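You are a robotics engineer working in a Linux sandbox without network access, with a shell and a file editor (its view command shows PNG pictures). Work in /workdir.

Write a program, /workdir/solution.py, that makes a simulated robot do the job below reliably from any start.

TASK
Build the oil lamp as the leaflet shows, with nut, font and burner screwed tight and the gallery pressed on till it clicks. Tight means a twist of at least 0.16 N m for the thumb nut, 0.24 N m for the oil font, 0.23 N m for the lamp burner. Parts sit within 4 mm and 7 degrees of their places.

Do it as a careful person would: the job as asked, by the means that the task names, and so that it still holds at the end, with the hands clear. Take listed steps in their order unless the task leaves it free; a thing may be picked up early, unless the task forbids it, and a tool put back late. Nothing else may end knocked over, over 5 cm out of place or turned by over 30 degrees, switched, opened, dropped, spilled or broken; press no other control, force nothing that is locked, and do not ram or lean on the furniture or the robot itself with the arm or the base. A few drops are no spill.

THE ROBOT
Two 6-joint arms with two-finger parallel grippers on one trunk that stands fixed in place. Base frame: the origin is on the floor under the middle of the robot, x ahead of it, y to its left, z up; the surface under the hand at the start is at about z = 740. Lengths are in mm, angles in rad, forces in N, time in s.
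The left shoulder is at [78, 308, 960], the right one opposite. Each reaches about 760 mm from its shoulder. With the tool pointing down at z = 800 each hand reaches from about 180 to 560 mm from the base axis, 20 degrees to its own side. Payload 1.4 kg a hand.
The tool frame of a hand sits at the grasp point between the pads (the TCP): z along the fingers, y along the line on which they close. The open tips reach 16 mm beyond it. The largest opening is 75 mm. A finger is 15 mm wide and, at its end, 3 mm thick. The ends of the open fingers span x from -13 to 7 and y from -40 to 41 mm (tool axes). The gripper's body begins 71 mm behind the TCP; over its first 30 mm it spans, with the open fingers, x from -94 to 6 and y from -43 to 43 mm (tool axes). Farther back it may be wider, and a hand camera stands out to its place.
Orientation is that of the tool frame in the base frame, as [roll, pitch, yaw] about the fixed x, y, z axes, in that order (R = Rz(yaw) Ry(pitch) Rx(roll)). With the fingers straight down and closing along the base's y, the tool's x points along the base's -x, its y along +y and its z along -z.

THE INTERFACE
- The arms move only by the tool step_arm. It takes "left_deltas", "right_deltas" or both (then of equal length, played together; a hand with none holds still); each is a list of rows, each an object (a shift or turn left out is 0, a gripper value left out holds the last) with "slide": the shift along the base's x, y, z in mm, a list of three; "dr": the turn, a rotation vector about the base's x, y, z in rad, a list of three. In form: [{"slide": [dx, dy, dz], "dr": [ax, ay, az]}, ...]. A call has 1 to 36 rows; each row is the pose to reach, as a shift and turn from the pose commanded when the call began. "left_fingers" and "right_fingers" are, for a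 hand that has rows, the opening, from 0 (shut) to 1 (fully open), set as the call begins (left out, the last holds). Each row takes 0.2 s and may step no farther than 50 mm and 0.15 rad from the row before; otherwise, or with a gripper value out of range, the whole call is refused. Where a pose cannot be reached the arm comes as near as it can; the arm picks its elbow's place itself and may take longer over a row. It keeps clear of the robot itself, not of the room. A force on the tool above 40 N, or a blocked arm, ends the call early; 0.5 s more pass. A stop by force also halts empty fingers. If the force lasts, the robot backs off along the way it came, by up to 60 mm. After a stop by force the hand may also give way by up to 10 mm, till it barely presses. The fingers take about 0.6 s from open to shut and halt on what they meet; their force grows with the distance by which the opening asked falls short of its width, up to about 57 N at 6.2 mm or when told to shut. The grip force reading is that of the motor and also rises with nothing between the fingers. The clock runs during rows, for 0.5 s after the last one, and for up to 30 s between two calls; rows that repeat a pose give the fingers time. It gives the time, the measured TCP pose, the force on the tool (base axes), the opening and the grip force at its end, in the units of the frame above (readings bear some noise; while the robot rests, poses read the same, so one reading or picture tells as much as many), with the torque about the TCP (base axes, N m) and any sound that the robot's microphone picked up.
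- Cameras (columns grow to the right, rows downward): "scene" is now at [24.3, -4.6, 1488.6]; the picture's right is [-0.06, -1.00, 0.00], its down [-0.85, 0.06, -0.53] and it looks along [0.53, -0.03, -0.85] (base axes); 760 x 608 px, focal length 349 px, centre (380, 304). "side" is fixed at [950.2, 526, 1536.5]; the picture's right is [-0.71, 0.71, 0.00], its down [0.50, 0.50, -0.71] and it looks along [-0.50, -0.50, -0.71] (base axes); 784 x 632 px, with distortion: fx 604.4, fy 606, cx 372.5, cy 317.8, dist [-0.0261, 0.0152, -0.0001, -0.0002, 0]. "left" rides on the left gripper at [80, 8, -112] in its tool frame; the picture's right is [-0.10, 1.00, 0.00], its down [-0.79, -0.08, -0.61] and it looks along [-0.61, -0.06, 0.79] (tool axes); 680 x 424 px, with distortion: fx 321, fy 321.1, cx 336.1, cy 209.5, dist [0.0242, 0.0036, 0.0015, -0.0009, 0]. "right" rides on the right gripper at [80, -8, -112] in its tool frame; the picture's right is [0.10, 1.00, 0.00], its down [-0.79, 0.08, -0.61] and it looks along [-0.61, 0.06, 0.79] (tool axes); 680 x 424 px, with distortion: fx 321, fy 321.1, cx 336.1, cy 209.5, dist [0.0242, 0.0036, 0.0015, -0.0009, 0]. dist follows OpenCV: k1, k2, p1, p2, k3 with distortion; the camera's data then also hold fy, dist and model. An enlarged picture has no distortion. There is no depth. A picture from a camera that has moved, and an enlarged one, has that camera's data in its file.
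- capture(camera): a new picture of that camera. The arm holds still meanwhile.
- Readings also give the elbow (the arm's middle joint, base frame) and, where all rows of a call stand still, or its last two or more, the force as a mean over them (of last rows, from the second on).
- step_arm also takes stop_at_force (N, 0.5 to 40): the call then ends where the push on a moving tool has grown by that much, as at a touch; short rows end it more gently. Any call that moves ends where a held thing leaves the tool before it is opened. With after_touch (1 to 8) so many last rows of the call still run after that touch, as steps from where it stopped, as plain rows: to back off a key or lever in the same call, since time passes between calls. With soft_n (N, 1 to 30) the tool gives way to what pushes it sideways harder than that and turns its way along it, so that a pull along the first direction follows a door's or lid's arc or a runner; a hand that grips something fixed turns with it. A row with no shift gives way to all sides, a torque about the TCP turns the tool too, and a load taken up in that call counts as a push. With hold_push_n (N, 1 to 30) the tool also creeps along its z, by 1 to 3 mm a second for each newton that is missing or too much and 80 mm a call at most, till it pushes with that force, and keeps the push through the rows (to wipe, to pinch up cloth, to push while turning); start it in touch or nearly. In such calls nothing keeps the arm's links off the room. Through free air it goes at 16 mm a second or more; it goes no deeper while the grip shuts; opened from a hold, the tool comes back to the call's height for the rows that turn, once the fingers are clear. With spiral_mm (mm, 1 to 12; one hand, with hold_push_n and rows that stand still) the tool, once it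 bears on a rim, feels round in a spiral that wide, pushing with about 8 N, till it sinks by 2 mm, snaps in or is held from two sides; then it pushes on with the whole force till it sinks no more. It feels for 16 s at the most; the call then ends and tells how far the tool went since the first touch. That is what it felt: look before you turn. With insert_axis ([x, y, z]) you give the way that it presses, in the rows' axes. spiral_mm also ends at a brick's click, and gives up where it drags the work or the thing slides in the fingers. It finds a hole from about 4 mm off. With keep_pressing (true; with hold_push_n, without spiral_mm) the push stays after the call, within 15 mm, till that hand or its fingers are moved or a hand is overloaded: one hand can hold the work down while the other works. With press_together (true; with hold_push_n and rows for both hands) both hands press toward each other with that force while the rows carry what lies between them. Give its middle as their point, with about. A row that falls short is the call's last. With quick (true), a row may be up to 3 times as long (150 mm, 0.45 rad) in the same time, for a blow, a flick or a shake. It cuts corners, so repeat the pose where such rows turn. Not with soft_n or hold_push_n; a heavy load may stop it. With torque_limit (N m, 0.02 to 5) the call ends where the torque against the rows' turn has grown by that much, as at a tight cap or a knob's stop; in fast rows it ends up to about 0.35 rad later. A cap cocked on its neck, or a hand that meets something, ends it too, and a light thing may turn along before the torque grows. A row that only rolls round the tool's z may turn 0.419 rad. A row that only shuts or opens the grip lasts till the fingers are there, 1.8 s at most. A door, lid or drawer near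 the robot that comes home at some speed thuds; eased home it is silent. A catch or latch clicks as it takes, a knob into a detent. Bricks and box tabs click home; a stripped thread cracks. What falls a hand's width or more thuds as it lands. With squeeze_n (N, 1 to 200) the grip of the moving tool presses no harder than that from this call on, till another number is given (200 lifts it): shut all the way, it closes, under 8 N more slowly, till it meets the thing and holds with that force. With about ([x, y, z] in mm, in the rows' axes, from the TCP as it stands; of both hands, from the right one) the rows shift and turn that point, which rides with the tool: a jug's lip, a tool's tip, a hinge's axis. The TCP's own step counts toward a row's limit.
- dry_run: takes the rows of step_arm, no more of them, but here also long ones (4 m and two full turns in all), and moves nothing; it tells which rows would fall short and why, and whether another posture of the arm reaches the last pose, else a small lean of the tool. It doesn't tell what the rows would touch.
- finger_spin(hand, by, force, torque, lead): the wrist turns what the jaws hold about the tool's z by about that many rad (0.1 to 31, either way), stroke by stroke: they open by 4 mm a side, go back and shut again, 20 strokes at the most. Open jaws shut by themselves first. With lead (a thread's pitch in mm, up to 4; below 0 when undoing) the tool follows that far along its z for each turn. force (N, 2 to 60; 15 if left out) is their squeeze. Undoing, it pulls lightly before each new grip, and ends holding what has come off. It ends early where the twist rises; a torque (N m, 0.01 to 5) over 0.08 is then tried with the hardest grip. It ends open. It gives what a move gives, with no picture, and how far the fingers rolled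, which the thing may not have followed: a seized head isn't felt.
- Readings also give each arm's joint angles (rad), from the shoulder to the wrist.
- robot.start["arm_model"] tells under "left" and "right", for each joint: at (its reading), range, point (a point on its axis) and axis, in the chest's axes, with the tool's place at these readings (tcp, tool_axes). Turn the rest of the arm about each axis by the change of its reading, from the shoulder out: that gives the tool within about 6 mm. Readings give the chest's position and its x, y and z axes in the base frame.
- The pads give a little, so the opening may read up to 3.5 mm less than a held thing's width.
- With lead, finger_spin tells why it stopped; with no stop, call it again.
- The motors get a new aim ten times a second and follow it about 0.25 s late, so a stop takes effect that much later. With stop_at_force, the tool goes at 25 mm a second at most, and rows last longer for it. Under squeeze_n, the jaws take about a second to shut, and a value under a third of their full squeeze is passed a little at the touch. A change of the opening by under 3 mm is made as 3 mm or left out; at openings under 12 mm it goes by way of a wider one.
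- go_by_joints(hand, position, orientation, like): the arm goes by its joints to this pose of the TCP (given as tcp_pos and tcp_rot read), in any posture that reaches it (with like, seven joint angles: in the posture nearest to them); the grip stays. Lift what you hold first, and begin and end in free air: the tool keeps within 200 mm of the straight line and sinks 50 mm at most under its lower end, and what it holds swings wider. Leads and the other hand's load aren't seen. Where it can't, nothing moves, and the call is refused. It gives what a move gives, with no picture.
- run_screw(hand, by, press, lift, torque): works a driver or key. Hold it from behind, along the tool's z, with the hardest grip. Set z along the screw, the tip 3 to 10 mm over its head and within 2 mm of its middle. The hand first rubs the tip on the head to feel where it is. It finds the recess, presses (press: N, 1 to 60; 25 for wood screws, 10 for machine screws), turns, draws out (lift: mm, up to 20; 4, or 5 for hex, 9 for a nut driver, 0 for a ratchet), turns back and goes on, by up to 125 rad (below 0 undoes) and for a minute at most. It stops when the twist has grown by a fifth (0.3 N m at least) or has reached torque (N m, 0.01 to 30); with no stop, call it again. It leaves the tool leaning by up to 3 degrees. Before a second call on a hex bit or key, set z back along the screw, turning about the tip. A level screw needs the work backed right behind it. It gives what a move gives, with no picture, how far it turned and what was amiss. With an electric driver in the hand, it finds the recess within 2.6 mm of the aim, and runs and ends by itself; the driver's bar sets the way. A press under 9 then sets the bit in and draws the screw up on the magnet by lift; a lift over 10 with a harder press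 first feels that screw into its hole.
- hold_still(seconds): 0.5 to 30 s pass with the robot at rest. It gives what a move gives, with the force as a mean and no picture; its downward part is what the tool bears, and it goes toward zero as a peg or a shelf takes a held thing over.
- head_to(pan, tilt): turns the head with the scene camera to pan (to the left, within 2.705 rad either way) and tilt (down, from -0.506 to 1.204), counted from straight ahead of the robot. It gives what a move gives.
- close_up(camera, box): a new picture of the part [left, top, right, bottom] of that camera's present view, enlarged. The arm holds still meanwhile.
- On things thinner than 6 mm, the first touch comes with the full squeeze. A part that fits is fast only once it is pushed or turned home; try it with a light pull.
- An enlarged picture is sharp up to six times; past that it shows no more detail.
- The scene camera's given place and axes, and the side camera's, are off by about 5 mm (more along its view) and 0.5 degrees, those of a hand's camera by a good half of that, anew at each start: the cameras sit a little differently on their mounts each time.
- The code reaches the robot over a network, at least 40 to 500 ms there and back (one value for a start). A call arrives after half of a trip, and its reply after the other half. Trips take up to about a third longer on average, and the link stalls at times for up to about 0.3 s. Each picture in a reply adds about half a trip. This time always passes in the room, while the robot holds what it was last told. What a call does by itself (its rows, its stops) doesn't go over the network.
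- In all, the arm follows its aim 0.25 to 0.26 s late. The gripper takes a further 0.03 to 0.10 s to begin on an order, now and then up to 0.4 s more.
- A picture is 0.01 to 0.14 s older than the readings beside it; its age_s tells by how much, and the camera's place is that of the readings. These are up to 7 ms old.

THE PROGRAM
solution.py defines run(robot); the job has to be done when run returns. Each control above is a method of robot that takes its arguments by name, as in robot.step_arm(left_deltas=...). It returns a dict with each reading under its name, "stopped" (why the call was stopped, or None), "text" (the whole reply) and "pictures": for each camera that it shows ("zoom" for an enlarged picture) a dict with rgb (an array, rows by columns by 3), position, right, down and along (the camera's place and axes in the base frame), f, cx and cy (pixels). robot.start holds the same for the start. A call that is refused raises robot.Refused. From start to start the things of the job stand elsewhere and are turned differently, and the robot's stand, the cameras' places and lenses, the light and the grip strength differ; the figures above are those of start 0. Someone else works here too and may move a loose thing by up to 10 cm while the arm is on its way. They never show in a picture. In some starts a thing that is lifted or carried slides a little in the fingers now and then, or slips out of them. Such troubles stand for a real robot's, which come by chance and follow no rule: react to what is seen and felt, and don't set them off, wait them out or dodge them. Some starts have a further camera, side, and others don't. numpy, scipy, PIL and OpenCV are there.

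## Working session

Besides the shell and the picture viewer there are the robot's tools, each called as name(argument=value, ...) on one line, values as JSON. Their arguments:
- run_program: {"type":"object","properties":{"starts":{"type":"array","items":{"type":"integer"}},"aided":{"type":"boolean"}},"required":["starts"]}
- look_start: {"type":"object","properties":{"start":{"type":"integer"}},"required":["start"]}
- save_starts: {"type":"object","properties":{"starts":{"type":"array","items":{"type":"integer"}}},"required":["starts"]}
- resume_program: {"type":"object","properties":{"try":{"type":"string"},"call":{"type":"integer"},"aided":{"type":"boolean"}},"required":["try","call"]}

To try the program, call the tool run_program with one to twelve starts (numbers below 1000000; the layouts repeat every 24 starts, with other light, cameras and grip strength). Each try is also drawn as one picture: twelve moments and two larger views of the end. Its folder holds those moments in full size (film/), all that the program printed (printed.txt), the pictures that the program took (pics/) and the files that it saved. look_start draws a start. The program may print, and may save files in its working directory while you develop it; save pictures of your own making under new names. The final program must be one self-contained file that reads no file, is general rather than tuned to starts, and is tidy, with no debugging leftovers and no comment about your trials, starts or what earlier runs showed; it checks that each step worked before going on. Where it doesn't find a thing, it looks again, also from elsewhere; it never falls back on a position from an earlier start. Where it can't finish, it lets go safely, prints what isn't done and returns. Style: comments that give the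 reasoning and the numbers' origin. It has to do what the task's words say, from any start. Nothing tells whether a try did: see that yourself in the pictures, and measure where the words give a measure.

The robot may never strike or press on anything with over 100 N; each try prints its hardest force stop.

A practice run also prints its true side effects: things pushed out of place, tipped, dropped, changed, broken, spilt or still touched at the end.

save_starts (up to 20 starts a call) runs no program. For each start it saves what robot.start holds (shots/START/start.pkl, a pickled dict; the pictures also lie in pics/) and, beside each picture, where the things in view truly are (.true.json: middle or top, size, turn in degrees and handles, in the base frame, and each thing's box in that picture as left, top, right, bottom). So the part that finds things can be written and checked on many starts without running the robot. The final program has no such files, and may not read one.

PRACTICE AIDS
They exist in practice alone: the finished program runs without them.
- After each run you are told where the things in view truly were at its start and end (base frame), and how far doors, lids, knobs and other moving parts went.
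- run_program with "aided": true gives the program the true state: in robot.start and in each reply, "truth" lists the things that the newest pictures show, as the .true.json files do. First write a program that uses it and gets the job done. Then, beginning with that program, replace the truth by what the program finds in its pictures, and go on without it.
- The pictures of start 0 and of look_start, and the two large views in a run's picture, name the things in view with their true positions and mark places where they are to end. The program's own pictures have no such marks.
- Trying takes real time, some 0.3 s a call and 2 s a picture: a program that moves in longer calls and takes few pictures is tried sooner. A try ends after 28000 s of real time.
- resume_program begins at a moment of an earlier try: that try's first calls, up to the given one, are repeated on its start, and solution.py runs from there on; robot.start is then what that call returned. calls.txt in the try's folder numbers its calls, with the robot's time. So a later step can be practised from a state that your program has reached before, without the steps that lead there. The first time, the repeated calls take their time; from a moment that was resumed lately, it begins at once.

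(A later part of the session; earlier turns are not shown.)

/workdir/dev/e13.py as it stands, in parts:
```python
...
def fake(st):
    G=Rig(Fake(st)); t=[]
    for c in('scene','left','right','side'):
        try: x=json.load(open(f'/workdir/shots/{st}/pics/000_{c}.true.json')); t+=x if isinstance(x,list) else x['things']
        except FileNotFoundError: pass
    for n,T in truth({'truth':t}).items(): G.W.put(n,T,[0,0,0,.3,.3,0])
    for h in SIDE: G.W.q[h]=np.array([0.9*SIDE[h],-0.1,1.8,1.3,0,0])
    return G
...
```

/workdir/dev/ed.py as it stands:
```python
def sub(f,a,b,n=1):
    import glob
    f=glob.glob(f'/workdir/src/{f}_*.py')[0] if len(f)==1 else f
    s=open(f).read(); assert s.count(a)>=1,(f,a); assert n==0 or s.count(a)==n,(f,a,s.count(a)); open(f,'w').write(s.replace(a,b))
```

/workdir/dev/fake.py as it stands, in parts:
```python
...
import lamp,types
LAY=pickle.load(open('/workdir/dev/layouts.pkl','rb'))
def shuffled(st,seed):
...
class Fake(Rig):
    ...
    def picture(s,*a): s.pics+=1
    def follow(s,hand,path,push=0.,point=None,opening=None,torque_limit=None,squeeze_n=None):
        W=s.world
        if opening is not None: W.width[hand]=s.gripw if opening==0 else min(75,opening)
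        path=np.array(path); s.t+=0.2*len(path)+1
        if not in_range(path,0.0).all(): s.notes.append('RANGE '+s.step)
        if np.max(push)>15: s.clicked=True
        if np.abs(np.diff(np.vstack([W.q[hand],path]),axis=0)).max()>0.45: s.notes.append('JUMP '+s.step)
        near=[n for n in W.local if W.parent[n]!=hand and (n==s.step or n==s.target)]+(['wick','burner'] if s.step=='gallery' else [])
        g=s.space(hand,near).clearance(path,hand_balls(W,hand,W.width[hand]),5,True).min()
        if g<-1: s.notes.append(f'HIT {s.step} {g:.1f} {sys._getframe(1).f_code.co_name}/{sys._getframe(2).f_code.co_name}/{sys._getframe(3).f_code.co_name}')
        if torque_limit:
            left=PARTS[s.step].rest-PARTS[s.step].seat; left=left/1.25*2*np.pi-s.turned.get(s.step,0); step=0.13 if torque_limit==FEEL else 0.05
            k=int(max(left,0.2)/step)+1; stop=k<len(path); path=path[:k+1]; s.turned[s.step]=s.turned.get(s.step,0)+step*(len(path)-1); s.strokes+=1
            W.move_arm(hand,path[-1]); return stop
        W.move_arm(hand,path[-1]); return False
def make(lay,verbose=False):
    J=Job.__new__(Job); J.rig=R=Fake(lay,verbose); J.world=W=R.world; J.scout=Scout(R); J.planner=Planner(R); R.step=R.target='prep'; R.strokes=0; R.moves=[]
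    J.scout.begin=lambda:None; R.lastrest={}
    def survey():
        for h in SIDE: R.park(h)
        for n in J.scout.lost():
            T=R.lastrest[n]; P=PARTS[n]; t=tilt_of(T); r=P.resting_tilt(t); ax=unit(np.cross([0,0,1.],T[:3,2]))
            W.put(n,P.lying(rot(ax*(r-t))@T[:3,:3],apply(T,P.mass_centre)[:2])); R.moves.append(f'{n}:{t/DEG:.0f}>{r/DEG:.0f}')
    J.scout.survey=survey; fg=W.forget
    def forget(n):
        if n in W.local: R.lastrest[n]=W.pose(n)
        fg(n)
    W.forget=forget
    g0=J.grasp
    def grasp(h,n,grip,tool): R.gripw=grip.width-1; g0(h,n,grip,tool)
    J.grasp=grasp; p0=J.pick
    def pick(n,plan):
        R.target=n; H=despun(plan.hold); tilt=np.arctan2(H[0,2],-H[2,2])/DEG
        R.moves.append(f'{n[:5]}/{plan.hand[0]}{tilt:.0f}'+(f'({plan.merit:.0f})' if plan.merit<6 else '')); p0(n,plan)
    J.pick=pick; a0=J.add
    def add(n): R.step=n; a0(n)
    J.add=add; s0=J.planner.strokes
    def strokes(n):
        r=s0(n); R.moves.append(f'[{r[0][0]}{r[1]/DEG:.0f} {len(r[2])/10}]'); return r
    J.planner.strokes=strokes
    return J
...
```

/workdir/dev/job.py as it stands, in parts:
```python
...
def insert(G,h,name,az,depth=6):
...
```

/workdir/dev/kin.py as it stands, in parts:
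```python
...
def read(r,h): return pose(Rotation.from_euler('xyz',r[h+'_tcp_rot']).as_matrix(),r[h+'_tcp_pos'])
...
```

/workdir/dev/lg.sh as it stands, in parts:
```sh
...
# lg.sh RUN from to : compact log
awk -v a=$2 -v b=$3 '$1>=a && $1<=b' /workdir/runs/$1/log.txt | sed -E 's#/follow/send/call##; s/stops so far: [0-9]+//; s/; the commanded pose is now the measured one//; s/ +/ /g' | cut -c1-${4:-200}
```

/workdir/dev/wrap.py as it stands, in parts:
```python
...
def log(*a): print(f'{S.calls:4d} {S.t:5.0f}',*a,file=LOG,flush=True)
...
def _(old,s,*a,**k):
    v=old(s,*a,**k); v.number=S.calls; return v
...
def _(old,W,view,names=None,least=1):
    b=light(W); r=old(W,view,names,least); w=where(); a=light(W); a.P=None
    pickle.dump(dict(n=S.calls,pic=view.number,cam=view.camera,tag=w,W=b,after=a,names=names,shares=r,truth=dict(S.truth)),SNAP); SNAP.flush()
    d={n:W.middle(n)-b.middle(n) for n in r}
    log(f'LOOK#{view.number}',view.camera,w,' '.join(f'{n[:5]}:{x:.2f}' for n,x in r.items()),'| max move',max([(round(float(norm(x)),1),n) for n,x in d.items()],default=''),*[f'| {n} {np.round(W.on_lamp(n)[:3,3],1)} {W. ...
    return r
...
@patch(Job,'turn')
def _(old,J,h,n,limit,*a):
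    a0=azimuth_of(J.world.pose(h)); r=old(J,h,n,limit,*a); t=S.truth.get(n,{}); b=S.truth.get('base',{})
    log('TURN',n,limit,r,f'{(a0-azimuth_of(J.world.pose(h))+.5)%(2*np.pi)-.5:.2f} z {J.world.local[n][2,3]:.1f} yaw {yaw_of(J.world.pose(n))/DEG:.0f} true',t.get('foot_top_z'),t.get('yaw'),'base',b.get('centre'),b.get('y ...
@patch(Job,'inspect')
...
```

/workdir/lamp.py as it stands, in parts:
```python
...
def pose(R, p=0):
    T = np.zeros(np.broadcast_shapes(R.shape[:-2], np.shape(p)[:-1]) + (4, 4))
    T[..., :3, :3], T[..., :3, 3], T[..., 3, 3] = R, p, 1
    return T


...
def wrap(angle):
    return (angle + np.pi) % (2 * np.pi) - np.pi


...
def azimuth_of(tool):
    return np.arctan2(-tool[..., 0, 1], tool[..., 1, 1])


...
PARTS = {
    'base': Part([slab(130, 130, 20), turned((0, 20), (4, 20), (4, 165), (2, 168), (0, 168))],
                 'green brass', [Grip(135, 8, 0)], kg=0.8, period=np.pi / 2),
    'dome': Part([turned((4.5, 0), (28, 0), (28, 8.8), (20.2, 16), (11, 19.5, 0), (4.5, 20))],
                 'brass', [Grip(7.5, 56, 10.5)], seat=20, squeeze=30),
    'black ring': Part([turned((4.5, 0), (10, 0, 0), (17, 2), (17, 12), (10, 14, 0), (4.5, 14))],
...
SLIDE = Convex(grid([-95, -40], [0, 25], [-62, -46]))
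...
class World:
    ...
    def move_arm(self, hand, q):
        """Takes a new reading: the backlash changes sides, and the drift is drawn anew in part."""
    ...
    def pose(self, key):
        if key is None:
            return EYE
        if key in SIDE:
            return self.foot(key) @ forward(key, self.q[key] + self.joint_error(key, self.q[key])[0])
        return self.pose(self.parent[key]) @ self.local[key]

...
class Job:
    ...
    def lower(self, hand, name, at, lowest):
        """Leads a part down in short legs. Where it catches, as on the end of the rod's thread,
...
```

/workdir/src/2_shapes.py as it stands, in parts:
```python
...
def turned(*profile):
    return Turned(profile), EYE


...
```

```bash
cd /workdir; cat > /tmp/e2.py <<'EOF'
import sys; sys.path.insert(0,'/workdir/dev')
from ed import sub
f='/workdir/dev/fake.py'
s=open(f).read()
a=s.index("        if torque_limit:"); b=s.index("def make(")
s=s[:a]+'''        if sys._getframe(1).f_code.co_name=='turn':
            left=PARTS[s.step].thread/1.25*2*np.pi; s.turned[s.step]=s.turned.get(s.step,0)+0.1*len(path)
            s.reply={hand+'_ft_torque':[0,0,0.08+0.25*max(0,s.turned[s.step]-left)]}
        W.move_arm(hand,path[-1])
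'''+s[b:]
s=s.replace("torque_limit=None,","").replace("R.strokes=0;","R.strokes=0; J.felt=[];")
open(f,'w').write(s)
f='/workdir/dev/wrap.py'
sub(f,"def _(old,J,h,n,limit,*a):\n    a0=azimuth_of(J.world.pose(h)); r=old(J,h,n,limit,*a);","def _(old,J,h,n,*a):\n    a0=azimuth_of(J.world.pose(h)); k=len(J.felt); r=old(J,h,n,*a);")
sub(f,"log('TURN',n,limit,r,","log('TURN',n,r,np.round(np.array(J.felt[k:])*100).astype(int),f'med {np.median(J.felt[:16]):.2f}',")
EOF
python3 /tmp/e2.py; cd dev; timeout 500 python3 fake.py 0 3
```

```text
Traceback (most recent call last):
  File "/workdir/dev/fake.py", line 72, in <module>
    st,*seed=map(int,a.split(':')); J=make(shuffled(st,seed[0]) if seed else LAY[st]); t0=time.process_time(); SAID.clear(); left=J.build(); R=J.rig
                                                                                                                                  ~~~~~~~^^
  File "/workdir/lamp.py", line 2398, in build
    if not self.attempt(self.add, name):
           ~~~~~~~~~~~~^^^^^^^^^^^^^^^^
  File "/workdir/lamp.py", line 2381, in attempt
    step(*arguments)
    ~~~~^^^^^^^^^^^^
  File "/workdir/dev/fake.py", line 58, in add
    def add(n): R.step=n; a0(n)
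                          ~~^^^
  File "/workdir/lamp.py", line 2353, in add
    self.put_on(self.fetch(name, self.planner.on_lamp), name)
    ~~~~~~~~~~~^^^^^^^^^^^^^^^^^^^^^^^^^^^^^^^^^^^^^^^^^^^^^^
  File "/workdir/lamp.py", line 2182, in put_on
    self.turn(hand, name, 1.55)
    ~~~~~~~~~^^^^^^^^^^^^^^^^^^
  File "/workdir/lamp.py", line 2244, in turn
    rig.follow(hand, path[:rows], 4, part.grips[0].point)
    ~~~~~~~~~~^^^^^^^^^^^^^^^^^^^^^^^^^^^^^^^^^^^^^^^^^^^
  File "/workdir/dev/fake.py", line 35, in follow
    left=PARTS[s.step].thread/1.25*2*np.pi; s.turned[s.step]=s.turned.get(s.step,0)+0.1*len(path)
         ^^^^^^^^^^^^^^^^^^^^
AttributeError: 'Part' object has no attribute 'thread'
```

```bash
cd /workdir; sed -i 's/left=PARTS\[s.step\].thread/left=(PARTS[s.step].rest-PARTS[s.step].seat)/' dev/fake.py; cd dev; timeout 500 python3 fake.py 0 3
```

```text
0 ok [] cpu 8 robot 1483s pics 289 strokes 0 site [389.87   0.23] black/l26 base/l38 dome/l26 black/l26 stem/l38 brass/r44 bead/r26 cup/r26 nut/l26 [l5 4.0] font/l26 [l25 2.5] holde/r26 burne/r26 [l30 2.5] wick/l26 galle/l26 sprea/r44 chimn/l38 shade/l50 crown/r38 []
3 ok [] cpu 8 robot 1496s pics 289 strokes 0 site [379.61   9.93] burne/l26 base/l26 dome/l26 black/l26 stem/l26 brass/l14 bead/l26 cup/l32 nut/l26 [l5 4.0] font/l44 [l20 2.5] holde/r26 burne/l26 [l25 2.5] wick/l26 galle/r26 sprea/r26 chimn/l38 shade/l50 crown/r38 []
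```

run_program(starts=[0,2,5,7,9,10], aided=true)

```text
start 0: the program ran to its end; ended at 1742 s after 1355 calls; force stops 0; side effects: none; picture: runs/029_start0/film.png
truly, at the start (base frame, mm): lamp base middle [593.0, 67.0, 824.0], turned -72.0 degrees; foot dome middle [484.0, 388.0, 750.0], turned -5.0 degrees; black ring middle [368.0, 57.0, 747.0], turned 159.0 degrees; lamp stem middle [673.0, 360.0, 759.0], turned -79.0 degrees; brass ring middle [289.0, 294.0, 746.0], turned 173.0 degrees; glass bead middle [266.0, 27.0, 752.0], turned 69.0 degrees; brass cup middle [349.0, -230.0, 747.0], turned -121.0 degrees; shade holder middle [561.0, -246.0, 753.0], turned 46.0 degrees; round wick middle [516.0, 305.0, 752.0], turned -45.0 degrees; flame spreader middle [684.0, -103.0, 754.0], turned 172.0 degrees; glass chimney middle [302.0, 386.0, 796.0], turned -102.0 degrees; lamp shade middle [613.0, 248.0, 778.0], turned 103.0 degrees; shade crown middle [320.0, -426.0, 749.0], turned 124.0 degrees; thumb nut middle [378.0, 348.0, 746.0], turned 137.0 degrees; oil font middle [415.0, 194.0, 776.0], turned -20.0 degrees; lamp burner middle [420.0, -327.0, 760.0], turned -121.0 degrees
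truly, at the end (base frame, mm): lamp base middle [388.0, 20.0, 824.0], turned -99.0 degrees; foot dome middle [388.0, 20.0, 770.0], turned -59.0 degrees; black ring middle [388.0, 20.0, 787.0], turned 151.0 degrees; lamp stem middle [388.0, 20.0, 813.0], turned -133.0 degrees; brass ring middle [388.0, 20.0, 838.0], turned 174.0 degrees; glass bead middle [387.0, 19.0, 856.0], turned 83.0 degrees; brass cup middle [388.0, 20.0, 875.0], turned -85.0 degrees; shade holder middle [389.0, 20.0, 959.0], turned -20.0 degrees; round wick middle [387.0, 20.0, 986.0], turned -80.0 degrees; flame spreader middle [684.0, -103.0, 754.0], turned 172.0 degrees; glass chimney middle [302.0, 386.0, 796.0], turned -102.0 degrees; lamp shade middle [613.0, 248.0, 778.0], turned 103.0 degrees; shade crown middle [320.0, -426.0, 749.0], turned 124.0 degrees; thumb nut middle [388.0, 20.0, 889.0], turned 64.0 degrees; oil font middle [388.0, 20.0, 932.0], turned -52.0 degrees; lamp burner middle [386.0, 14.0, 979.0], turned -108.0 degrees
986 Trouble: the gallery does not sit right. @ add
1035 Trouble: the gallery does not sit right. @ add
1088 Trouble: the gallery does not sit right. @ add
1144 Trouble: the gallery does not sit right. @ add
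1195 Trouble: the gallery does not sit right. @ add
1244 Trouble: the gallery does not sit right. @ add
1296 Trouble: the gallery does not sit right. @ add
1347 Trouble: the gallery does not sit right. @ add
Not done: gallery, spreader, chimney, shade, crown.
calls 1355 t 1741.7

start 2: the program ran to its end; ended at 2464 s after 1451 calls; force stops 0; side effects: oillamp crown is still touched; picture: runs/029_start2/film.png
truly, at the start (base frame, mm): lamp base middle [545.0, 199.0, 824.0], turned 173.0 degrees; foot dome middle [391.0, 219.0, 750.0], turned -89.0 degrees; black ring middle [603.0, -79.0, 747.0], turned -171.0 degrees; lamp stem middle [372.0, 373.0, 759.0], turned 97.0 degrees; brass ring middle [495.0, 502.0, 746.0], turned -54.0 degrees; glass bead middle [355.0, -74.0, 752.0], turned 172.0 degrees; brass cup middle [414.0, -2.0, 747.0], turned -96.0 degrees; shade holder middle [621.0, -240.0, 753.0], turned 95.0 degrees; round wick middle [352.0, 438.0, 752.0], turned -118.0 degrees; flame spreader middle [535.0, 56.0, 754.0], turned -48.0 degrees; glass chimney middle [678.0, 100.0, 796.0], turned 108.0 degrees; lamp shade middle [617.0, 408.0, 778.0], turned 18.0 degrees; shade crown middle [306.0, -226.0, 749.0], turned -66.0 degrees; thumb nut middle [436.0, 467.0, 746.0], turned 0.0 degrees; oil font middle [376.0, 94.0, 776.0], turned 124.0 degrees; lamp burner middle [484.0, -53.0, 760.0], turned -86.0 degrees
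truly, at the end (base frame, mm): lamp base middle [369.0, 18.0, 824.0], turned 172.0 degrees; foot dome middle [369.0, 17.0, 770.0], turned -126.0 degrees; black ring middle [369.0, 17.0, 787.0], turned -154.0 degrees; lamp stem middle [369.0, 18.0, 813.0], turned 37.0 degrees; brass ring middle [370.0, 17.0, 838.0], turned -127.0 degrees; glass bead middle [369.0, 18.0, 856.0], turned -173.0 degrees; brass cup middle [370.0, 18.0, 875.0], turned -59.0 degrees; shade holder middle [369.0, 18.0, 959.0], turned 124.0 degrees; round wick middle [369.0, 17.0, 986.0], turned 167.0 degrees; flame spreader middle [369.0, 17.0, 999.0], turned -89.0 degrees; glass chimney middle [370.0, 17.0, 1038.0], turned 88.0 degrees; lamp shade middle [370.0, 16.0, 1002.0], turned -34.0 degrees; shade crown middle [327.0, -126.0, 784.0], turned -41.0 degrees; thumb nut middle [369.0, 18.0, 889.0], turned -86.0 degrees; oil font middle [369.0, 18.0, 932.0], turned 122.0 degrees; lamp burner middle [368.0, 12.0, 979.0], turned -105.0 degrees
47 Trouble: the font is not where it should be. @ site_base/move_aside/fetch/take/pick/check
1073 Trouble: the gallery does not sit right. @ add
1125 Trouble: the gallery does not sit right. @ add
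1174 Trouble: the gallery does not sit right. @ add
1225 Trouble: the gallery does not sit right. @ add
1451 Trouble: the left arm finds no way. @ add/put_on/travel/way
1451 Trouble: the left arm finds no way. @ free_hands/set_down/travel/way
1451 Trouble: the left arm finds no way. @ free_hands/set_down/travel/way
1451 Trouble: the left arm finds no way. @ free_hands/set_down/travel/way
1451 Trouble: the left arm finds no way. @ free_hands/set_down/travel/way
1451 Trouble: the left arm finds no way. @ free_hands/set_down/travel/way
1451 Trouble: the left arm finds no way. @ free_hands/set_down/travel/way
1451 Trouble: the left arm finds no way. @ free_hands/set_down/travel/way
1451 Trouble: the left arm finds no way. @ finish/free_hands/set_down/travel/way
1451 Trouble: the left arm finds no way. @ free_hands/set_down/travel/way
1451 Trouble: the left arm finds no way. @ free_hands/set_down/travel/way
1451 Trouble: the left arm finds no way. @ free_hands/set_down/travel/way
1451 Trouble: the left arm finds no way. @ free_hands/set_down/travel/way
1451 Trouble: the left arm finds no way. @ free_hands/set_down/travel/way
1451 Trouble: the left arm finds no way. @ free_hands/set_down/travel/way
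1451 Trouble: the left arm finds no way. @ free_hands/set_down/travel/way
Not done: crown.
calls 1451 t 2462.6

start 5: the program ran to its end; ended at 2062 s after 1657 calls; force stops 0; side effects: none; picture: runs/029_start5/film.png
truly, at the start (base frame, mm): lamp base middle [394.0, 198.0, 824.0], turned 125.0 degrees; foot dome middle [289.0, 373.0, 750.0], turned -148.0 degrees; black ring middle [277.0, 23.0, 747.0], turned -145.0 degrees; lamp stem middle [251.0, 228.0, 759.0], turned -100.0 degrees; brass ring middle [388.0, 394.0, 746.0], turned 110.0 degrees; glass bead middle [353.0, 22.0, 752.0], turned -118.0 degrees; brass cup middle [243.0, -72.0, 747.0], turned -126.0 degrees; shade holder middle [547.0, -111.0, 753.0], turned 175.0 degrees; round wick middle [336.0, 577.0, 752.0], turned 78.0 degrees; flame spreader middle [449.0, -140.0, 754.0], turned -104.0 degrees; glass chimney middle [267.0, 479.0, 796.0], turned 179.0 degrees; lamp shade middle [652.0, 465.0, 778.0], turned -114.0 degrees; shade crown middle [421.0, -62.0, 749.0], turned -96.0 degrees; thumb nut middle [356.0, 508.0, 746.0], turned -43.0 degrees; oil font middle [587.0, 188.0, 776.0], turned -54.0 degrees; lamp burner middle [334.0, -48.0, 760.0], turned -179.0 degrees
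truly, at the end (base frame, mm): lamp base middle [315.0, 43.0, 824.0], turned 115.0 degrees; foot dome middle [315.0, 43.0, 770.0], turned 97.0 degrees; black ring middle [315.0, 43.0, 787.0], turned 144.0 degrees; lamp stem middle [315.0, 42.0, 813.0], turned -122.0 degrees; brass ring middle [315.0, 43.0, 838.0], turned 80.0 degrees; glass bead middle [315.0, 43.0, 856.0], turned -115.0 degrees; brass cup middle [315.0, 43.0, 875.0], turned -87.0 degrees; shade holder middle [314.0, 43.0, 959.0], turned -142.0 degrees; round wick middle [315.0, 43.0, 986.0], turned -2.0 degrees; flame spreader middle [315.0, 43.0, 999.0], turned -67.0 degrees; glass chimney middle [315.0, 42.0, 1038.0], turned 90.0 degrees; lamp shade middle [316.0, 44.0, 1002.0], turned -169.0 degrees; shade crown middle [316.0, 44.0, 1043.0], turned -71.0 degrees; thumb nut middle [315.0, 43.0, 889.0], turned -134.0 degrees; oil font middle [315.0, 43.0, 932.0], turned -86.0 degrees; lamp burner middle [310.0, 45.0, 979.0], turned 163.0 degrees
226 Trouble: the left arm finds no way. @ add/put_on/watch/travel/way
319 Trouble: the wick is no longer where it was. @ add/put_on/watch/check
1104 Trouble: the gallery does not sit right. @ add
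1156 Trouble: the gallery does not sit right. @ add
1272 Trouble: the spreader does not sit right. @ add
1319 Trouble: the spreader does not sit right. @ add
1369 Trouble: the spreader does not sit right. @ add
1425 Trouble: the spreader does not sit right. @ add
1473 Trouble: the spreader does not sit right. @ add
The lamp is built.
calls 1657 t 2061.8

start 7: the program ran to its end; ended at 2123 s after 1302 calls; force stops 0; side effects: none; picture: runs/029_start7/film.png
truly, at the start (base frame, mm): lamp base middle [628.0, 58.0, 824.0], turned -86.0 degrees; foot dome middle [635.0, 221.0, 750.0], turned 174.0 degrees; black ring middle [416.0, -121.0, 747.0], turned -45.0 degrees; lamp stem middle [584.0, 348.0, 759.0], turned 24.0 degrees; brass ring middle [490.0, 59.0, 746.0], turned -69.0 degrees; glass bead middle [345.0, -6.0, 752.0], turned 110.0 degrees; brass cup middle [444.0, -257.0, 747.0], turned 71.0 degrees; shade holder middle [596.0, -303.0, 753.0], turned 107.0 degrees; round wick middle [501.0, 149.0, 752.0], turned 10.0 degrees; flame spreader middle [548.0, -48.0, 754.0], turned -74.0 degrees; glass chimney middle [450.0, 202.0, 796.0], turned -89.0 degrees; lamp shade middle [716.0, 370.0, 778.0], turned -4.0 degrees; shade crown middle [347.0, -342.0, 749.0], turned 1.0 degrees; thumb nut middle [391.0, 321.0, 746.0], turned 153.0 degrees; oil font middle [335.0, 82.0, 776.0], turned 92.0 degrees; lamp burner middle [484.0, -48.0, 760.0], turned 87.0 degrees
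truly, at the end (base frame, mm): lamp base middle [386.0, 12.0, 824.0], turned -106.0 degrees; foot dome middle [386.0, 12.0, 770.0], turned 146.0 degrees; black ring middle [386.0, 12.0, 787.0], turned -35.0 degrees; lamp stem middle [386.0, 13.0, 813.0], turned -34.0 degrees; brass ring middle [386.0, 12.0, 838.0], turned -51.0 degrees; glass bead middle [386.0, 13.0, 856.0], turned 141.0 degrees; brass cup middle [386.0, 13.0, 875.0], turned 112.0 degrees; shade holder middle [386.0, 11.0, 959.0], turned 141.0 degrees; round wick middle [386.0, 12.0, 986.0], turned -16.0 degrees; flame spreader middle [503.0, 296.0, 754.0], turned -40.0 degrees; glass chimney middle [450.0, 202.0, 796.0], turned -89.0 degrees; lamp shade middle [716.0, 370.0, 778.0], turned -4.0 degrees; shade crown middle [347.0, -342.0, 749.0], turned 1.0 degrees; thumb nut middle [386.0, 12.0, 889.0], turned 93.0 degrees; oil font middle [386.0, 12.0, 932.0], turned 99.0 degrees; lamp burner middle [387.0, 17.0, 979.0], turned 83.0 degrees
47 Trouble: the burner is no longer where it was. @ site_base/move_aside/fetch/take/pick/check
1150 Trouble: the gallery does not sit right. @ add
1180 Trouble: the right arm stopped: stopped in row 4 (right hand): the held thing left the tool; the commanded pose is now the measured one. @ add/put_on/travel/sweep/follow/send
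1203 Trouble: the gallery is not where it should be. @ add/fetch/take/pick/check
1222 Trouble: the gallery is not where it should be. @ add/fetch/take/pick/check
1241 Trouble: the gallery is not where it should be. @ add/fetch/take/pick/check
1260 Trouble: the gallery is not where it should be. @ add/fetch/take/pick/check
1279 Trouble: the gallery is not where it should be. @ add/fetch/take/pick/check
1298 Trouble: the gallery is not where it should be. @ add/fetch/take/pick/check
Not done: gallery, spreader, chimney, shade, crown.
calls 1302 t 2122.7

start 9: the program ran to its end; ended at 2266 s after 1719 calls; force stops 0; side effects: none; picture: runs/029_start9/film.png
truly, at the start (base frame, mm): lamp base middle [710.0, 98.0, 824.0], turned -104.0 degrees; foot dome middle [574.0, 147.0, 750.0], turned 167.0 degrees; black ring middle [641.0, -197.0, 747.0], turned 46.0 degrees; lamp stem middle [504.0, 143.0, 759.0], turned 83.0 degrees; brass ring middle [442.0, 160.0, 746.0], turned -77.0 degrees; glass bead middle [475.0, -94.0, 752.0], turned 150.0 degrees; brass cup middle [396.0, -183.0, 747.0], turned 82.0 degrees; shade holder middle [648.0, -346.0, 753.0], turned -109.0 degrees; round wick middle [480.0, 239.0, 752.0], turned 63.0 degrees; flame spreader middle [527.0, 57.0, 754.0], turned -63.0 degrees; glass chimney middle [425.0, 474.0, 796.0], turned 111.0 degrees; lamp shade middle [659.0, 324.0, 778.0], turned 4.0 degrees; shade crown middle [738.0, -183.0, 749.0], turned 42.0 degrees; thumb nut middle [644.0, 445.0, 746.0], turned -172.0 degrees; oil font middle [524.0, 357.0, 776.0], turned 57.0 degrees; lamp burner middle [396.0, 53.0, 760.0], turned -141.0 degrees
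truly, at the end (base frame, mm): lamp base middle [422.0, 17.0, 824.0], turned -125.0 degrees; foot dome middle [423.0, 18.0, 770.0], turned 144.0 degrees; black ring middle [423.0, 17.0, 787.0], turned 81.0 degrees; lamp stem middle [422.0, 18.0, 813.0], turned 73.0 degrees; brass ring middle [423.0, 17.0, 838.0], turned -94.0 degrees; glass bead middle [422.0, 18.0, 856.0], turned 162.0 degrees; brass cup middle [422.0, 18.0, 875.0], turned 46.0 degrees; shade holder middle [422.0, 18.0, 959.0], turned -98.0 degrees; round wick middle [422.0, 17.0, 986.0], turned 56.0 degrees; flame spreader middle [422.0, 18.0, 999.0], turned -57.0 degrees; glass chimney middle [423.0, 17.0, 1038.0], turned 45.0 degrees; lamp shade middle [423.0, 18.0, 1002.0], turned -31.0 degrees; shade crown middle [424.0, 19.0, 1043.0], turned 73.0 degrees; thumb nut middle [422.0, 17.0, 889.0], turned 115.0 degrees; oil font middle [422.0, 17.0, 932.0], turned 12.0 degrees; lamp burner middle [419.0, 13.0, 979.0], turned -126.0 degrees
47 Trouble: the dome is not where it should be. @ site_base/move_aside/fetch/take/pick/check
377 Trouble: the right arm stopped: stopped in row 7 (right hand): the held thing left the tool; the commanded pose is now the measured one. @ add/put_on/travel/sweep/follow/send
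1276 Trouble: the gallery does not sit right. @ add
1329 Trouble: the gallery does not sit right. @ add
1377 Trouble: the gallery does not sit right. @ add
1431 Trouble: the gallery does not sit right. @ add
1485 Trouble: the gallery does not sit right. @ add
The lamp is built.
calls 1719 t 2265.6

start 10: the program ran to its end; ended at 1690 s after 1323 calls; force stops 0; side effects: none; picture: runs/029_start10/film.png
truly, at the start (base frame, mm): lamp base middle [372.0, 123.0, 824.0], turned 169.0 degrees; foot dome middle [327.0, 287.0, 750.0], turned 42.0 degrees; black ring middle [587.0, -6.0, 747.0], turned -71.0 degrees; lamp stem middle [245.0, 316.0, 759.0], turned 120.0 degrees; brass ring middle [325.0, 423.0, 746.0], turned -174.0 degrees; glass bead middle [263.0, -265.0, 752.0], turned -112.0 degrees; brass cup middle [526.0, 86.0, 747.0], turned -123.0 degrees; shade holder middle [530.0, -188.0, 753.0], turned -31.0 degrees; round wick middle [428.0, 399.0, 752.0], turned 57.0 degrees; flame spreader middle [437.0, 235.0, 754.0], turned -13.0 degrees; glass chimney middle [557.0, 228.0, 796.0], turned 73.0 degrees; lamp shade middle [621.0, 353.0, 778.0], turned -89.0 degrees; shade crown middle [342.0, -88.0, 749.0], turned 89.0 degrees; thumb nut middle [520.0, 459.0, 746.0], turned -53.0 degrees; oil font middle [495.0, 326.0, 776.0], turned -175.0 degrees; lamp burner middle [422.0, -320.0, 760.0], turned -105.0 degrees
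truly, at the end (base frame, mm): lamp base middle [349.0, 57.0, 824.0], turned 167.0 degrees; foot dome middle [349.0, 57.0, 770.0], turned 24.0 degrees; black ring middle [349.0, 57.0, 787.0], turned -53.0 degrees; lamp stem middle [349.0, 58.0, 813.0], turned 73.0 degrees; brass ring middle [349.0, 57.0, 838.0], turned 105.0 degrees; glass bead middle [349.0, 57.0, 856.0], turned -90.0 degrees; brass cup middle [349.0, 57.0, 875.0], turned -153.0 degrees; shade holder middle [349.0, 57.0, 959.0], turned 39.0 degrees; round wick middle [349.0, 58.0, 986.0], turned -3.0 degrees; flame spreader middle [349.0, 58.0, 999.0], turned -37.0 degrees; glass chimney middle [349.0, 57.0, 1038.0], turned 39.0 degrees; lamp shade middle [349.0, 57.0, 1002.0], turned -133.0 degrees; shade crown middle [348.0, 57.0, 1043.0], turned 43.0 degrees; thumb nut middle [349.0, 57.0, 889.0], turned -156.0 degrees; oil font middle [349.0, 57.0, 932.0], turned 139.0 degrees; lamp burner middle [348.0, 52.0, 979.0], turned -103.0 degrees
926 Trouble: the gallery does not sit right. @ add
973 Trouble: the gallery does not sit right. @ add
1002 Trouble: the gallery cannot be put down as it is held. @ add/put_on/place_for
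1004 Trouble: the left arm stopped: stopped in row 1 (left hand): the held thing left the tool; the commanded pose is now the measured one. @ free_hands/lift/glide/follow/send
1023 Trouble: the gallery is not where it should be. @ add/fetch/take/pick/check
1042 Trouble: the gallery is not where it should be. @ add/fetch/take/pick/check
1246 Trouble: the left arm finds no way. @ add/put_on/travel/way
The lamp is built.
calls 1323 t 1690.2
```

View /workdir/runs/029_start9/film.png

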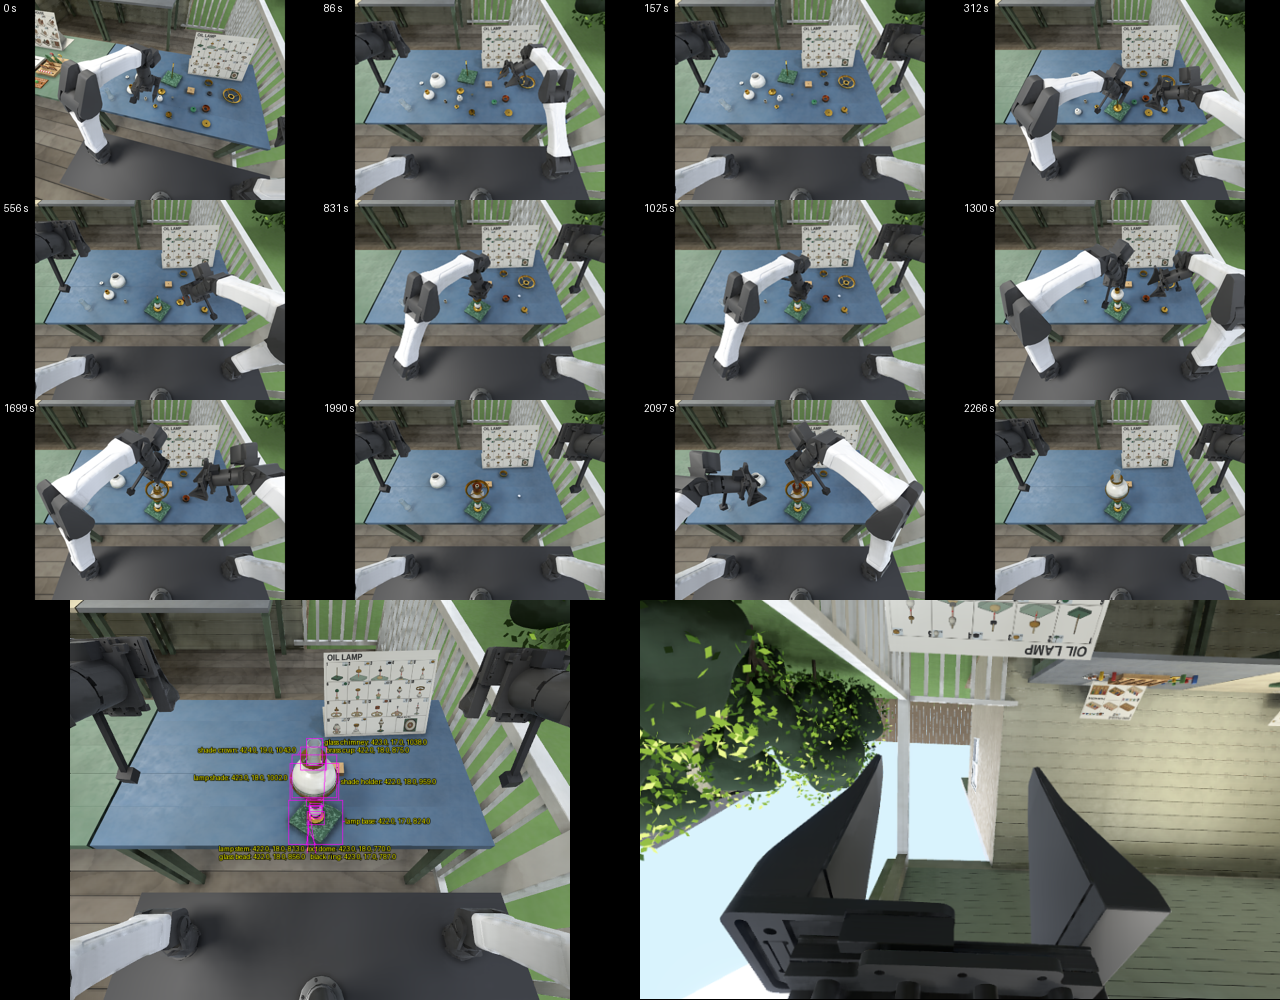

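```bash
cd /workdir
for s in 0 2 5 7 9 10; do echo == $s; grep -h "SITS" runs/029_start$s/log.txt | grep -v " gallery " | sed -E 's/ +/ /g; s/ base err.*//' | cut -c1-120 | awk '{printf "%s\n",$0}' | tail -12; done
```

```text
== 0
 201 286 SITS stem [-0.2 0.6 1.6] [ 0.1 -0.1] err [-7.8 -2.1 1.6] tilt 0.1/0
 245 336 SITS brass ring [0.5 0.1 1.6] [-0.3 -0.1] err [-8.1 -1.3 1.6] tilt 0.3/0
 285 379 SITS bead [-0.5 0.1 1.7] [-0.2 -1.3] err [-8.3 -1.6 1.7] tilt 1.3/0
 324 425 SITS cup [0.6 0.3 2. ] [-0.2 0.2] err [-8. -2.6 2.1] tilt 0.3/0
 368 477 SITS nut [0.3 0. 8.7] [-0. -0.1] err [-7.4 -0.8 1.7] tilt 0.1/0
 544 760 SITS nut [ 0.4 -0.1 1.5] [-0.1 0.2] err [-7.6 -1.8 1.5] tilt 0.3/0
 583 805 SITS font [ 0.2 -0.1 5.8] [0.1 0.1] err [-7.4 -0.9 1.8] tilt 0.1/0
 701 974 SITS font [0.3 0.1 2.7] [0. 0.1] err [-9.4 -0.7 2.7] tilt 0.1/0
 743 1024 SITS holder [0.6 0.3 2.4] [ 0.1 -0.1] err [-8.3 -1.3 2.3] tilt 0.1/0
 789 1077 SITS burner [0.5 0.2 6.1] [-0.3 -0.1] err [-2.1 1.5 1.8] tilt 0.3/0
 922 1266 SITS burner [ 0.4 -0. 1.8] [0.2 0.1] err [-5.9 4.9 1.6] tilt 0.2/0
 955 1307 SITS wick [ 0.3 -0.2 2.6] [0.1 0.1] err [-7.8 -0.9 2.6] tilt 0.2/0
== 2
 427 752 SITS cup [ 0.3 -0.5 1.8] [0.7 0.2] err [ 1.6 -0.1 1.9] tilt 0.8/0
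 466 816 SITS nut [ 0.2 -0.1 8.6] [-0. -0.] err [1.6 1.3 1.6] tilt 0.0/0
 641 1154 SITS nut [ 0. -0.2 1.5] [0.2 0.1] err [1.6 0. 1.5] tilt 0.2/0
 682 1220 SITS font [ 0. -0.2 5.7] [ 0. -0.] err [1.4 0.8 1.7] tilt 0.0/0
 794 1421 SITS font [-0. -0.2 2.1] [ 0.9 -0.6] err [ 1.9 -0.1 2.1] tilt 1.1/0
 833 1484 SITS holder [ 1. -0.7 2.2] [ 0. -0.1] err [ 1.5 -0.7 2. ] tilt 0.1/0
 879 1554 SITS burner [ 0.3 -0.2 6. ] [0.3 0.3] err [7.3 1.2 1.7] tilt 0.4/0
1000 1772 SITS burner [ 0.4 -0.8 1.9] [0.8 0.3] err [3. 5.9 1.7] tilt 0.9/0
1039 1837 SITS wick [ 0.3 -0.7 2.2] [ 0.2 -0.1] err [ 2.3 -0.1 2.2] tilt 0.2/0
1340 2286 SITS spreader [ 0.2 -0.5 2.6] [0.2 0.1] err [1.1 0.8 2.4] tilt 0.2/0
1386 2357 SITS chimney [ 0.3 -0.8 2.5] [ 0.1 -0.4] err [1.1 1.3 2.6] tilt 0.4/0
1431 2430 SITS shade [-0.6 -1.3 2.4] [ 0.1 -0.2] err [0.4 0.5 2.4] tilt 0.2/0
== 5
 911 1218 SITS burner [ 0.2 -0.4 6.2] [0.2 0.6] err [12.2 -0.1 1.9] tilt 0.6/0
1031 1387 SITS burner [ 0.6 -0.2 2.5] [0.6 0.1] err [14.3 3.7 2.2] tilt 0.6/0
1067 1434 SITS wick [ 0.5 -0. 2.8] [0.3 0.5] err [8.6 5.7 2.8] tilt 0.6/0
1272 1653 SITS spreader [ 0.3 -0.2 3.2] [-0.1 0.2] err [9.9 5.3 2.9] tilt 0.2/0
1319 1700 SITS spreader [ 0.3 -0.1 3.1] [-0.2 -0.6] err [11.6 4.9 2.9] tilt 0.6/0
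1369 1749 SITS spreader [0.6 0.1 3.1] [-0.4 -0.2] err [13.7 5.5 2.8] tilt 0.5/0
1425 1804 SITS spreader [ 0.5 -0.4 3.2] [0.1 0.4] err [12.9 6.6 2.9] tilt 0.4/0
1473 1853 SITS spreader [0.7 0.4 3. ] [ 0.1 -0.4] err [14.5 5.7 2.8] tilt 0.5/0
1528 1907 SITS spreader [1.3 0.2 2.9] [-0.3 -0.1] err [16. 5.7 2.7] tilt 0.3/0
1565 1950 SITS chimney [-0.9 0.6 -3. ] [ 0.8 -0.6] err [14.5 6.8 -2.9] tilt 1.0/0
1610 2007 SITS shade [ 0.7 -1.3 2.7] [0.4 0.2] err [15.7 5.8 2.8] tilt 0.4/0
1649 2049 SITS crown [ 0.9 -0.8 2.4] [ 0.2 -0.1] err [16.3 5.7 1.9] tilt 0.2/0
== 7
 327 547 SITS stem [-0.3 0.4 1.4] [ 0.2 -0. ] err [-2.8 -2.7 1.4] tilt 0.2/0
 370 611 SITS brass ring [0.7 0. 1.6] [ 0. -0.2] err [-2.9 -2.6 1.6] tilt 0.2/0
 414 676 SITS bead [0.3 0.6 1.8] [0.1 0.5] err [-2.5 -3.6 1.8] tilt 0.5/0
 455 734 SITS cup [0.1 0.8 2.1] [-0.1 0.3] err [-2.7 -3.3 2.2] tilt 0.3/0
 505 805 SITS nut [0.1 0.2 8.8] [-0. -0.] err [-2.5 -2.7 1.8] tilt 0.1/0
 685 1139 SITS nut [0.5 0.1 1.7] [-0. 0.3] err [-2.8 -2.5 1.7] tilt 0.3/0
 726 1200 SITS font [0.6 0.1 5.9] [0.1 0.1] err [-2.7 -1.9 1.9] tilt 0.1/0
 855 1415 SITS font [0.6 0.3 2.3] [0.3 0.1] err [-2.9 -2.7 2.3] tilt 0.3/0
 897 1478 SITS holder [ 0.3 -0.1 2.3] [0.2 0.1] err [-2.2 -3.7 2.2] tilt 0.2/0
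 945 1552 SITS burner [ 0.4 -0. 6. ] [-0. -0.1] err [-7.6 -5.5 1.8] tilt 0.1/0
1074 1774 SITS burner [0.4 0.3 1.8] [0.2 0.3] err [-3.3 -8. 1.6] tilt 0.4/0
1112 1830 SITS wick [0.1 0.4 2.4] [0.1 0.1] err [-2.8 -2.9 2.4] tilt 0.1/0
== 9
 525 706 SITS nut [-0.1 -0.3 8.9] [0. 0.1] err [ 1.2 -2.7 1.9] tilt 0.1/0
 747 1045 SITS nut [ 0.4 -0.4 1.6] [-0. -0.2] err [ 0.8 -3.7 1.6] tilt 0.2/0
 788 1096 SITS font [ 0.3 -0.5 6. ] [ 0. -0.1] err [ 1. -2.8 2. ] tilt 0.2/0
 935 1298 SITS font [ 0.3 -0.6 2.5] [ 0.1 -0.1] err [ 1.3 -2.8 2.5] tilt 0.1/0
 978 1351 SITS holder [-0. -0.6 2.1] [ 0.1 -0.1] err [ 1.3 -2.8 2. ] tilt 0.1/0
1019 1402 SITS burner [ 0.2 -0.4 6.2] [-0.2 0.4] err [ 6.3 -1.6 1.9] tilt 0.4/0
1200 1647 SITS burner [-0.2 -1.3 1.9] [0.3 0.4] err [4.5 1.3 1.6] tilt 0.5/0
1239 1698 SITS wick [-0.1 -1.3 2.7] [0.1 0. ] err [ 1.3 -2. 2.7] tilt 0.1/0
1590 2096 SITS spreader [ 0.9 -0.6 2.8] [ 0.1 -0.1] err [ 2.4 -4. 2.5] tilt 0.2/0
1628 2143 SITS chimney [ 0.8 -0.7 3. ] [ 0.3 -0.5] err [ 1.9 -2.5 3.1] tilt 0.5/0
1674 2203 SITS shade [ 0.1 -1.2 2.7] [ 0.1 -0.1] err [ 1.8 -3.1 2.7] tilt 0.2/0
1711 2252 SITS crown [ 0.9 -1.1 2.2] [ 0.3 -0. ] err [ 1.8 -4.3 1.7] tilt 0.3/0
== 10
 348 444 SITS nut [ 0.1 -0.2 8.6] [-0.1 -0.1] err [-5.1 -0.7 1.6] tilt 0.1/0
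 524 720 SITS nut [ 0.1 -0.5 1.5] [ 0.1 -0. ] err [-5.5 -1.5 1.5] tilt 0.1/0
 563 764 SITS font [ 0. -0.4 5.8] [ 0. -0.2] err [-4.6 -0.7 1.8] tilt 0.2/0
 650 901 SITS font [ 0.7 -0.5 2.2] [-0.2 -0.4] err [-4.3 -0.8 2.2] tilt 0.4/0
 688 948 SITS holder [ 0.2 -0.2 2.2] [-0.1 -0.3] err [-3.9 -0.8 2.1] tilt 0.3/0
 735 999 SITS burner [ 0.6 -0.2 6. ] [-0. -0.2] err [0.4 1.6 1.8] tilt 0.2/0
 854 1168 SITS burner [ 0.2 -0.3 1.7] [ 0.6 -0.6] err [-3.4 4.6 1.5] tilt 0.8/0
 890 1212 SITS wick [ 0. -0.7 2.4] [-0. -0.1] err [-4.5 -0.9 2.4] tilt 0.1/0
1146 1478 SITS spreader [ 0.8 -0.6 2.7] [ 0.1 -0.1] err [-4.4 -0.5 2.4] tilt 0.1/0
1184 1519 SITS chimney [-0.1 -0.6 2.4] [-0.2 -0.6] err [-3.9 -0.6 2.5] tilt 0.7/0
1227 1572 SITS shade [-0. -1.2 2.6] [ 0.1 -0.2] err [-5.2 0.2 2.6] tilt 0.2/0
1315 1676 SITS crown [-0.3 -0.4 2.1] [ 0.2 -0.2] err [-4.7 -0.5 1.6] tilt 0.3/0
```

```bash
cd /workdir; for s in 0 2 5 7 9 10; do echo == $s; grep -h "SITS gallery\|heard" runs/029_start$s/log.txt | sed -E 's/ +/ /g; s/ base err.*//' | cut -c1-150; done
```

```text
== 0
 986 1346 SITS gallery [0.5 0. 3.3] [ 0.4 -0.1]
1035 1402 SITS gallery [ 0.5 -0.1 3.4] [-0.1 -0.5]
1088 1456 SITS gallery [ 0.7 -0. 3.4] [ 0.1 -0.6]
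1144 1515 SITS gallery [0.9 0.1 3.1] [-0.4 -0. ]
1195 1569 SITS gallery [0.6 0.3 3.7] [-0.1 -0.7]
1244 1622 SITS gallery [ 0.8 -0. 3.3] [ 0.3 -0.2]
1296 1676 SITS gallery [0.7 0.2 3.4] [ 0.4 -0.2]
1347 1728 SITS gallery [0.9 0.3 3.3] [0.5 0. ]
== 2
1073 1892 SITS gallery [ 0.1 -1.1 3.1] [-0.3 -0.1]
1125 1965 SITS gallery [ 0.2 -1. 3.1] [-0.1 -0.4]
1174 2034 SITS gallery [ 0. -0.8 3.1] [ 0.1 -0.1]
1225 2107 SITS gallery [ 0.2 -0.7 3. ] [-0.1 0.2]
1280 2188 SITS gallery [ 0.3 -0.2 2.9] [ 0.2 -0.6]
1298 2220 mv r 4 add/press/follow/send/call F [-2.2 -1.8 21.2] Mz 0.02 w 23.4 0.2 heard: snap
1302 2225 SITS gallery [ 0.6 -0.5 2.6] [ 0. -0.5]
== 5
1104 1480 SITS gallery [ 1. -0.2 3.3] [0. 0.7]
1156 1530 SITS gallery [ 0.9 -0.1 3.1] [ 0.4 -0.9]
1209 1581 SITS gallery [ 0.6 -0.3 2.8] [ 1. -0.1]
1223 1602 mv l 4 add/press/follow/send/call F [ 0.7 0.3 19.1] Mz -0.02 w 22.6 0.1 heard: snap
1227 1606 SITS gallery [ 0.7 -0.3 2.9] [ 0.5 -0.1]
== 7
1150 1886 SITS gallery [0.7 0.8 3.4] [0.4 0.3]
== 9
1276 1743 SITS gallery [-0.2 -1.2 3.2] [ 0.6 -0.1]
1329 1800 SITS gallery [ 0. -0.8 3.2] [ 0.3 -0.3]
1377 1854 SITS gallery [ 0.2 -0.7 3.2] [ 0.8 -0.2]
1431 1912 SITS gallery [ 0.5 -0.6 3.3] [-0. -0.1]
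1485 1972 SITS gallery [ 0.4 -0.9 3.2] [-0.2 -0.5]
1533 2024 SITS gallery [ 0.7 -0.9 2.8] [-0.1 -0.1]
1548 2046 mv l 4 add/press/follow/send/call F [-1.3 1.9 20.5] Mz 0.04 w 22.9 0.2 heard: snap
1552 2050 SITS gallery [ 0.7 -1.1 2.7] [-0. -0.1]
== 10
 926 1250 SITS gallery [ 0.2 -0.6 3.2] [ 0.3 -0.2]
 973 1296 SITS gallery [ 0.2 -1.2 3.3] [-0.7 0.1]
1091 1415 SITS gallery [ 0. -0.9 2.9] [ 0.3 -0.4]
1107 1435 mv r 4 add/press/follow/send/call F [ 0.3 1.4 18.3] Mz 0.01 w 23.0 0.1 heard: snap
1111 1439 SITS gallery [ 0. -0.8 2.8] [ 0.3 -0.4]
```

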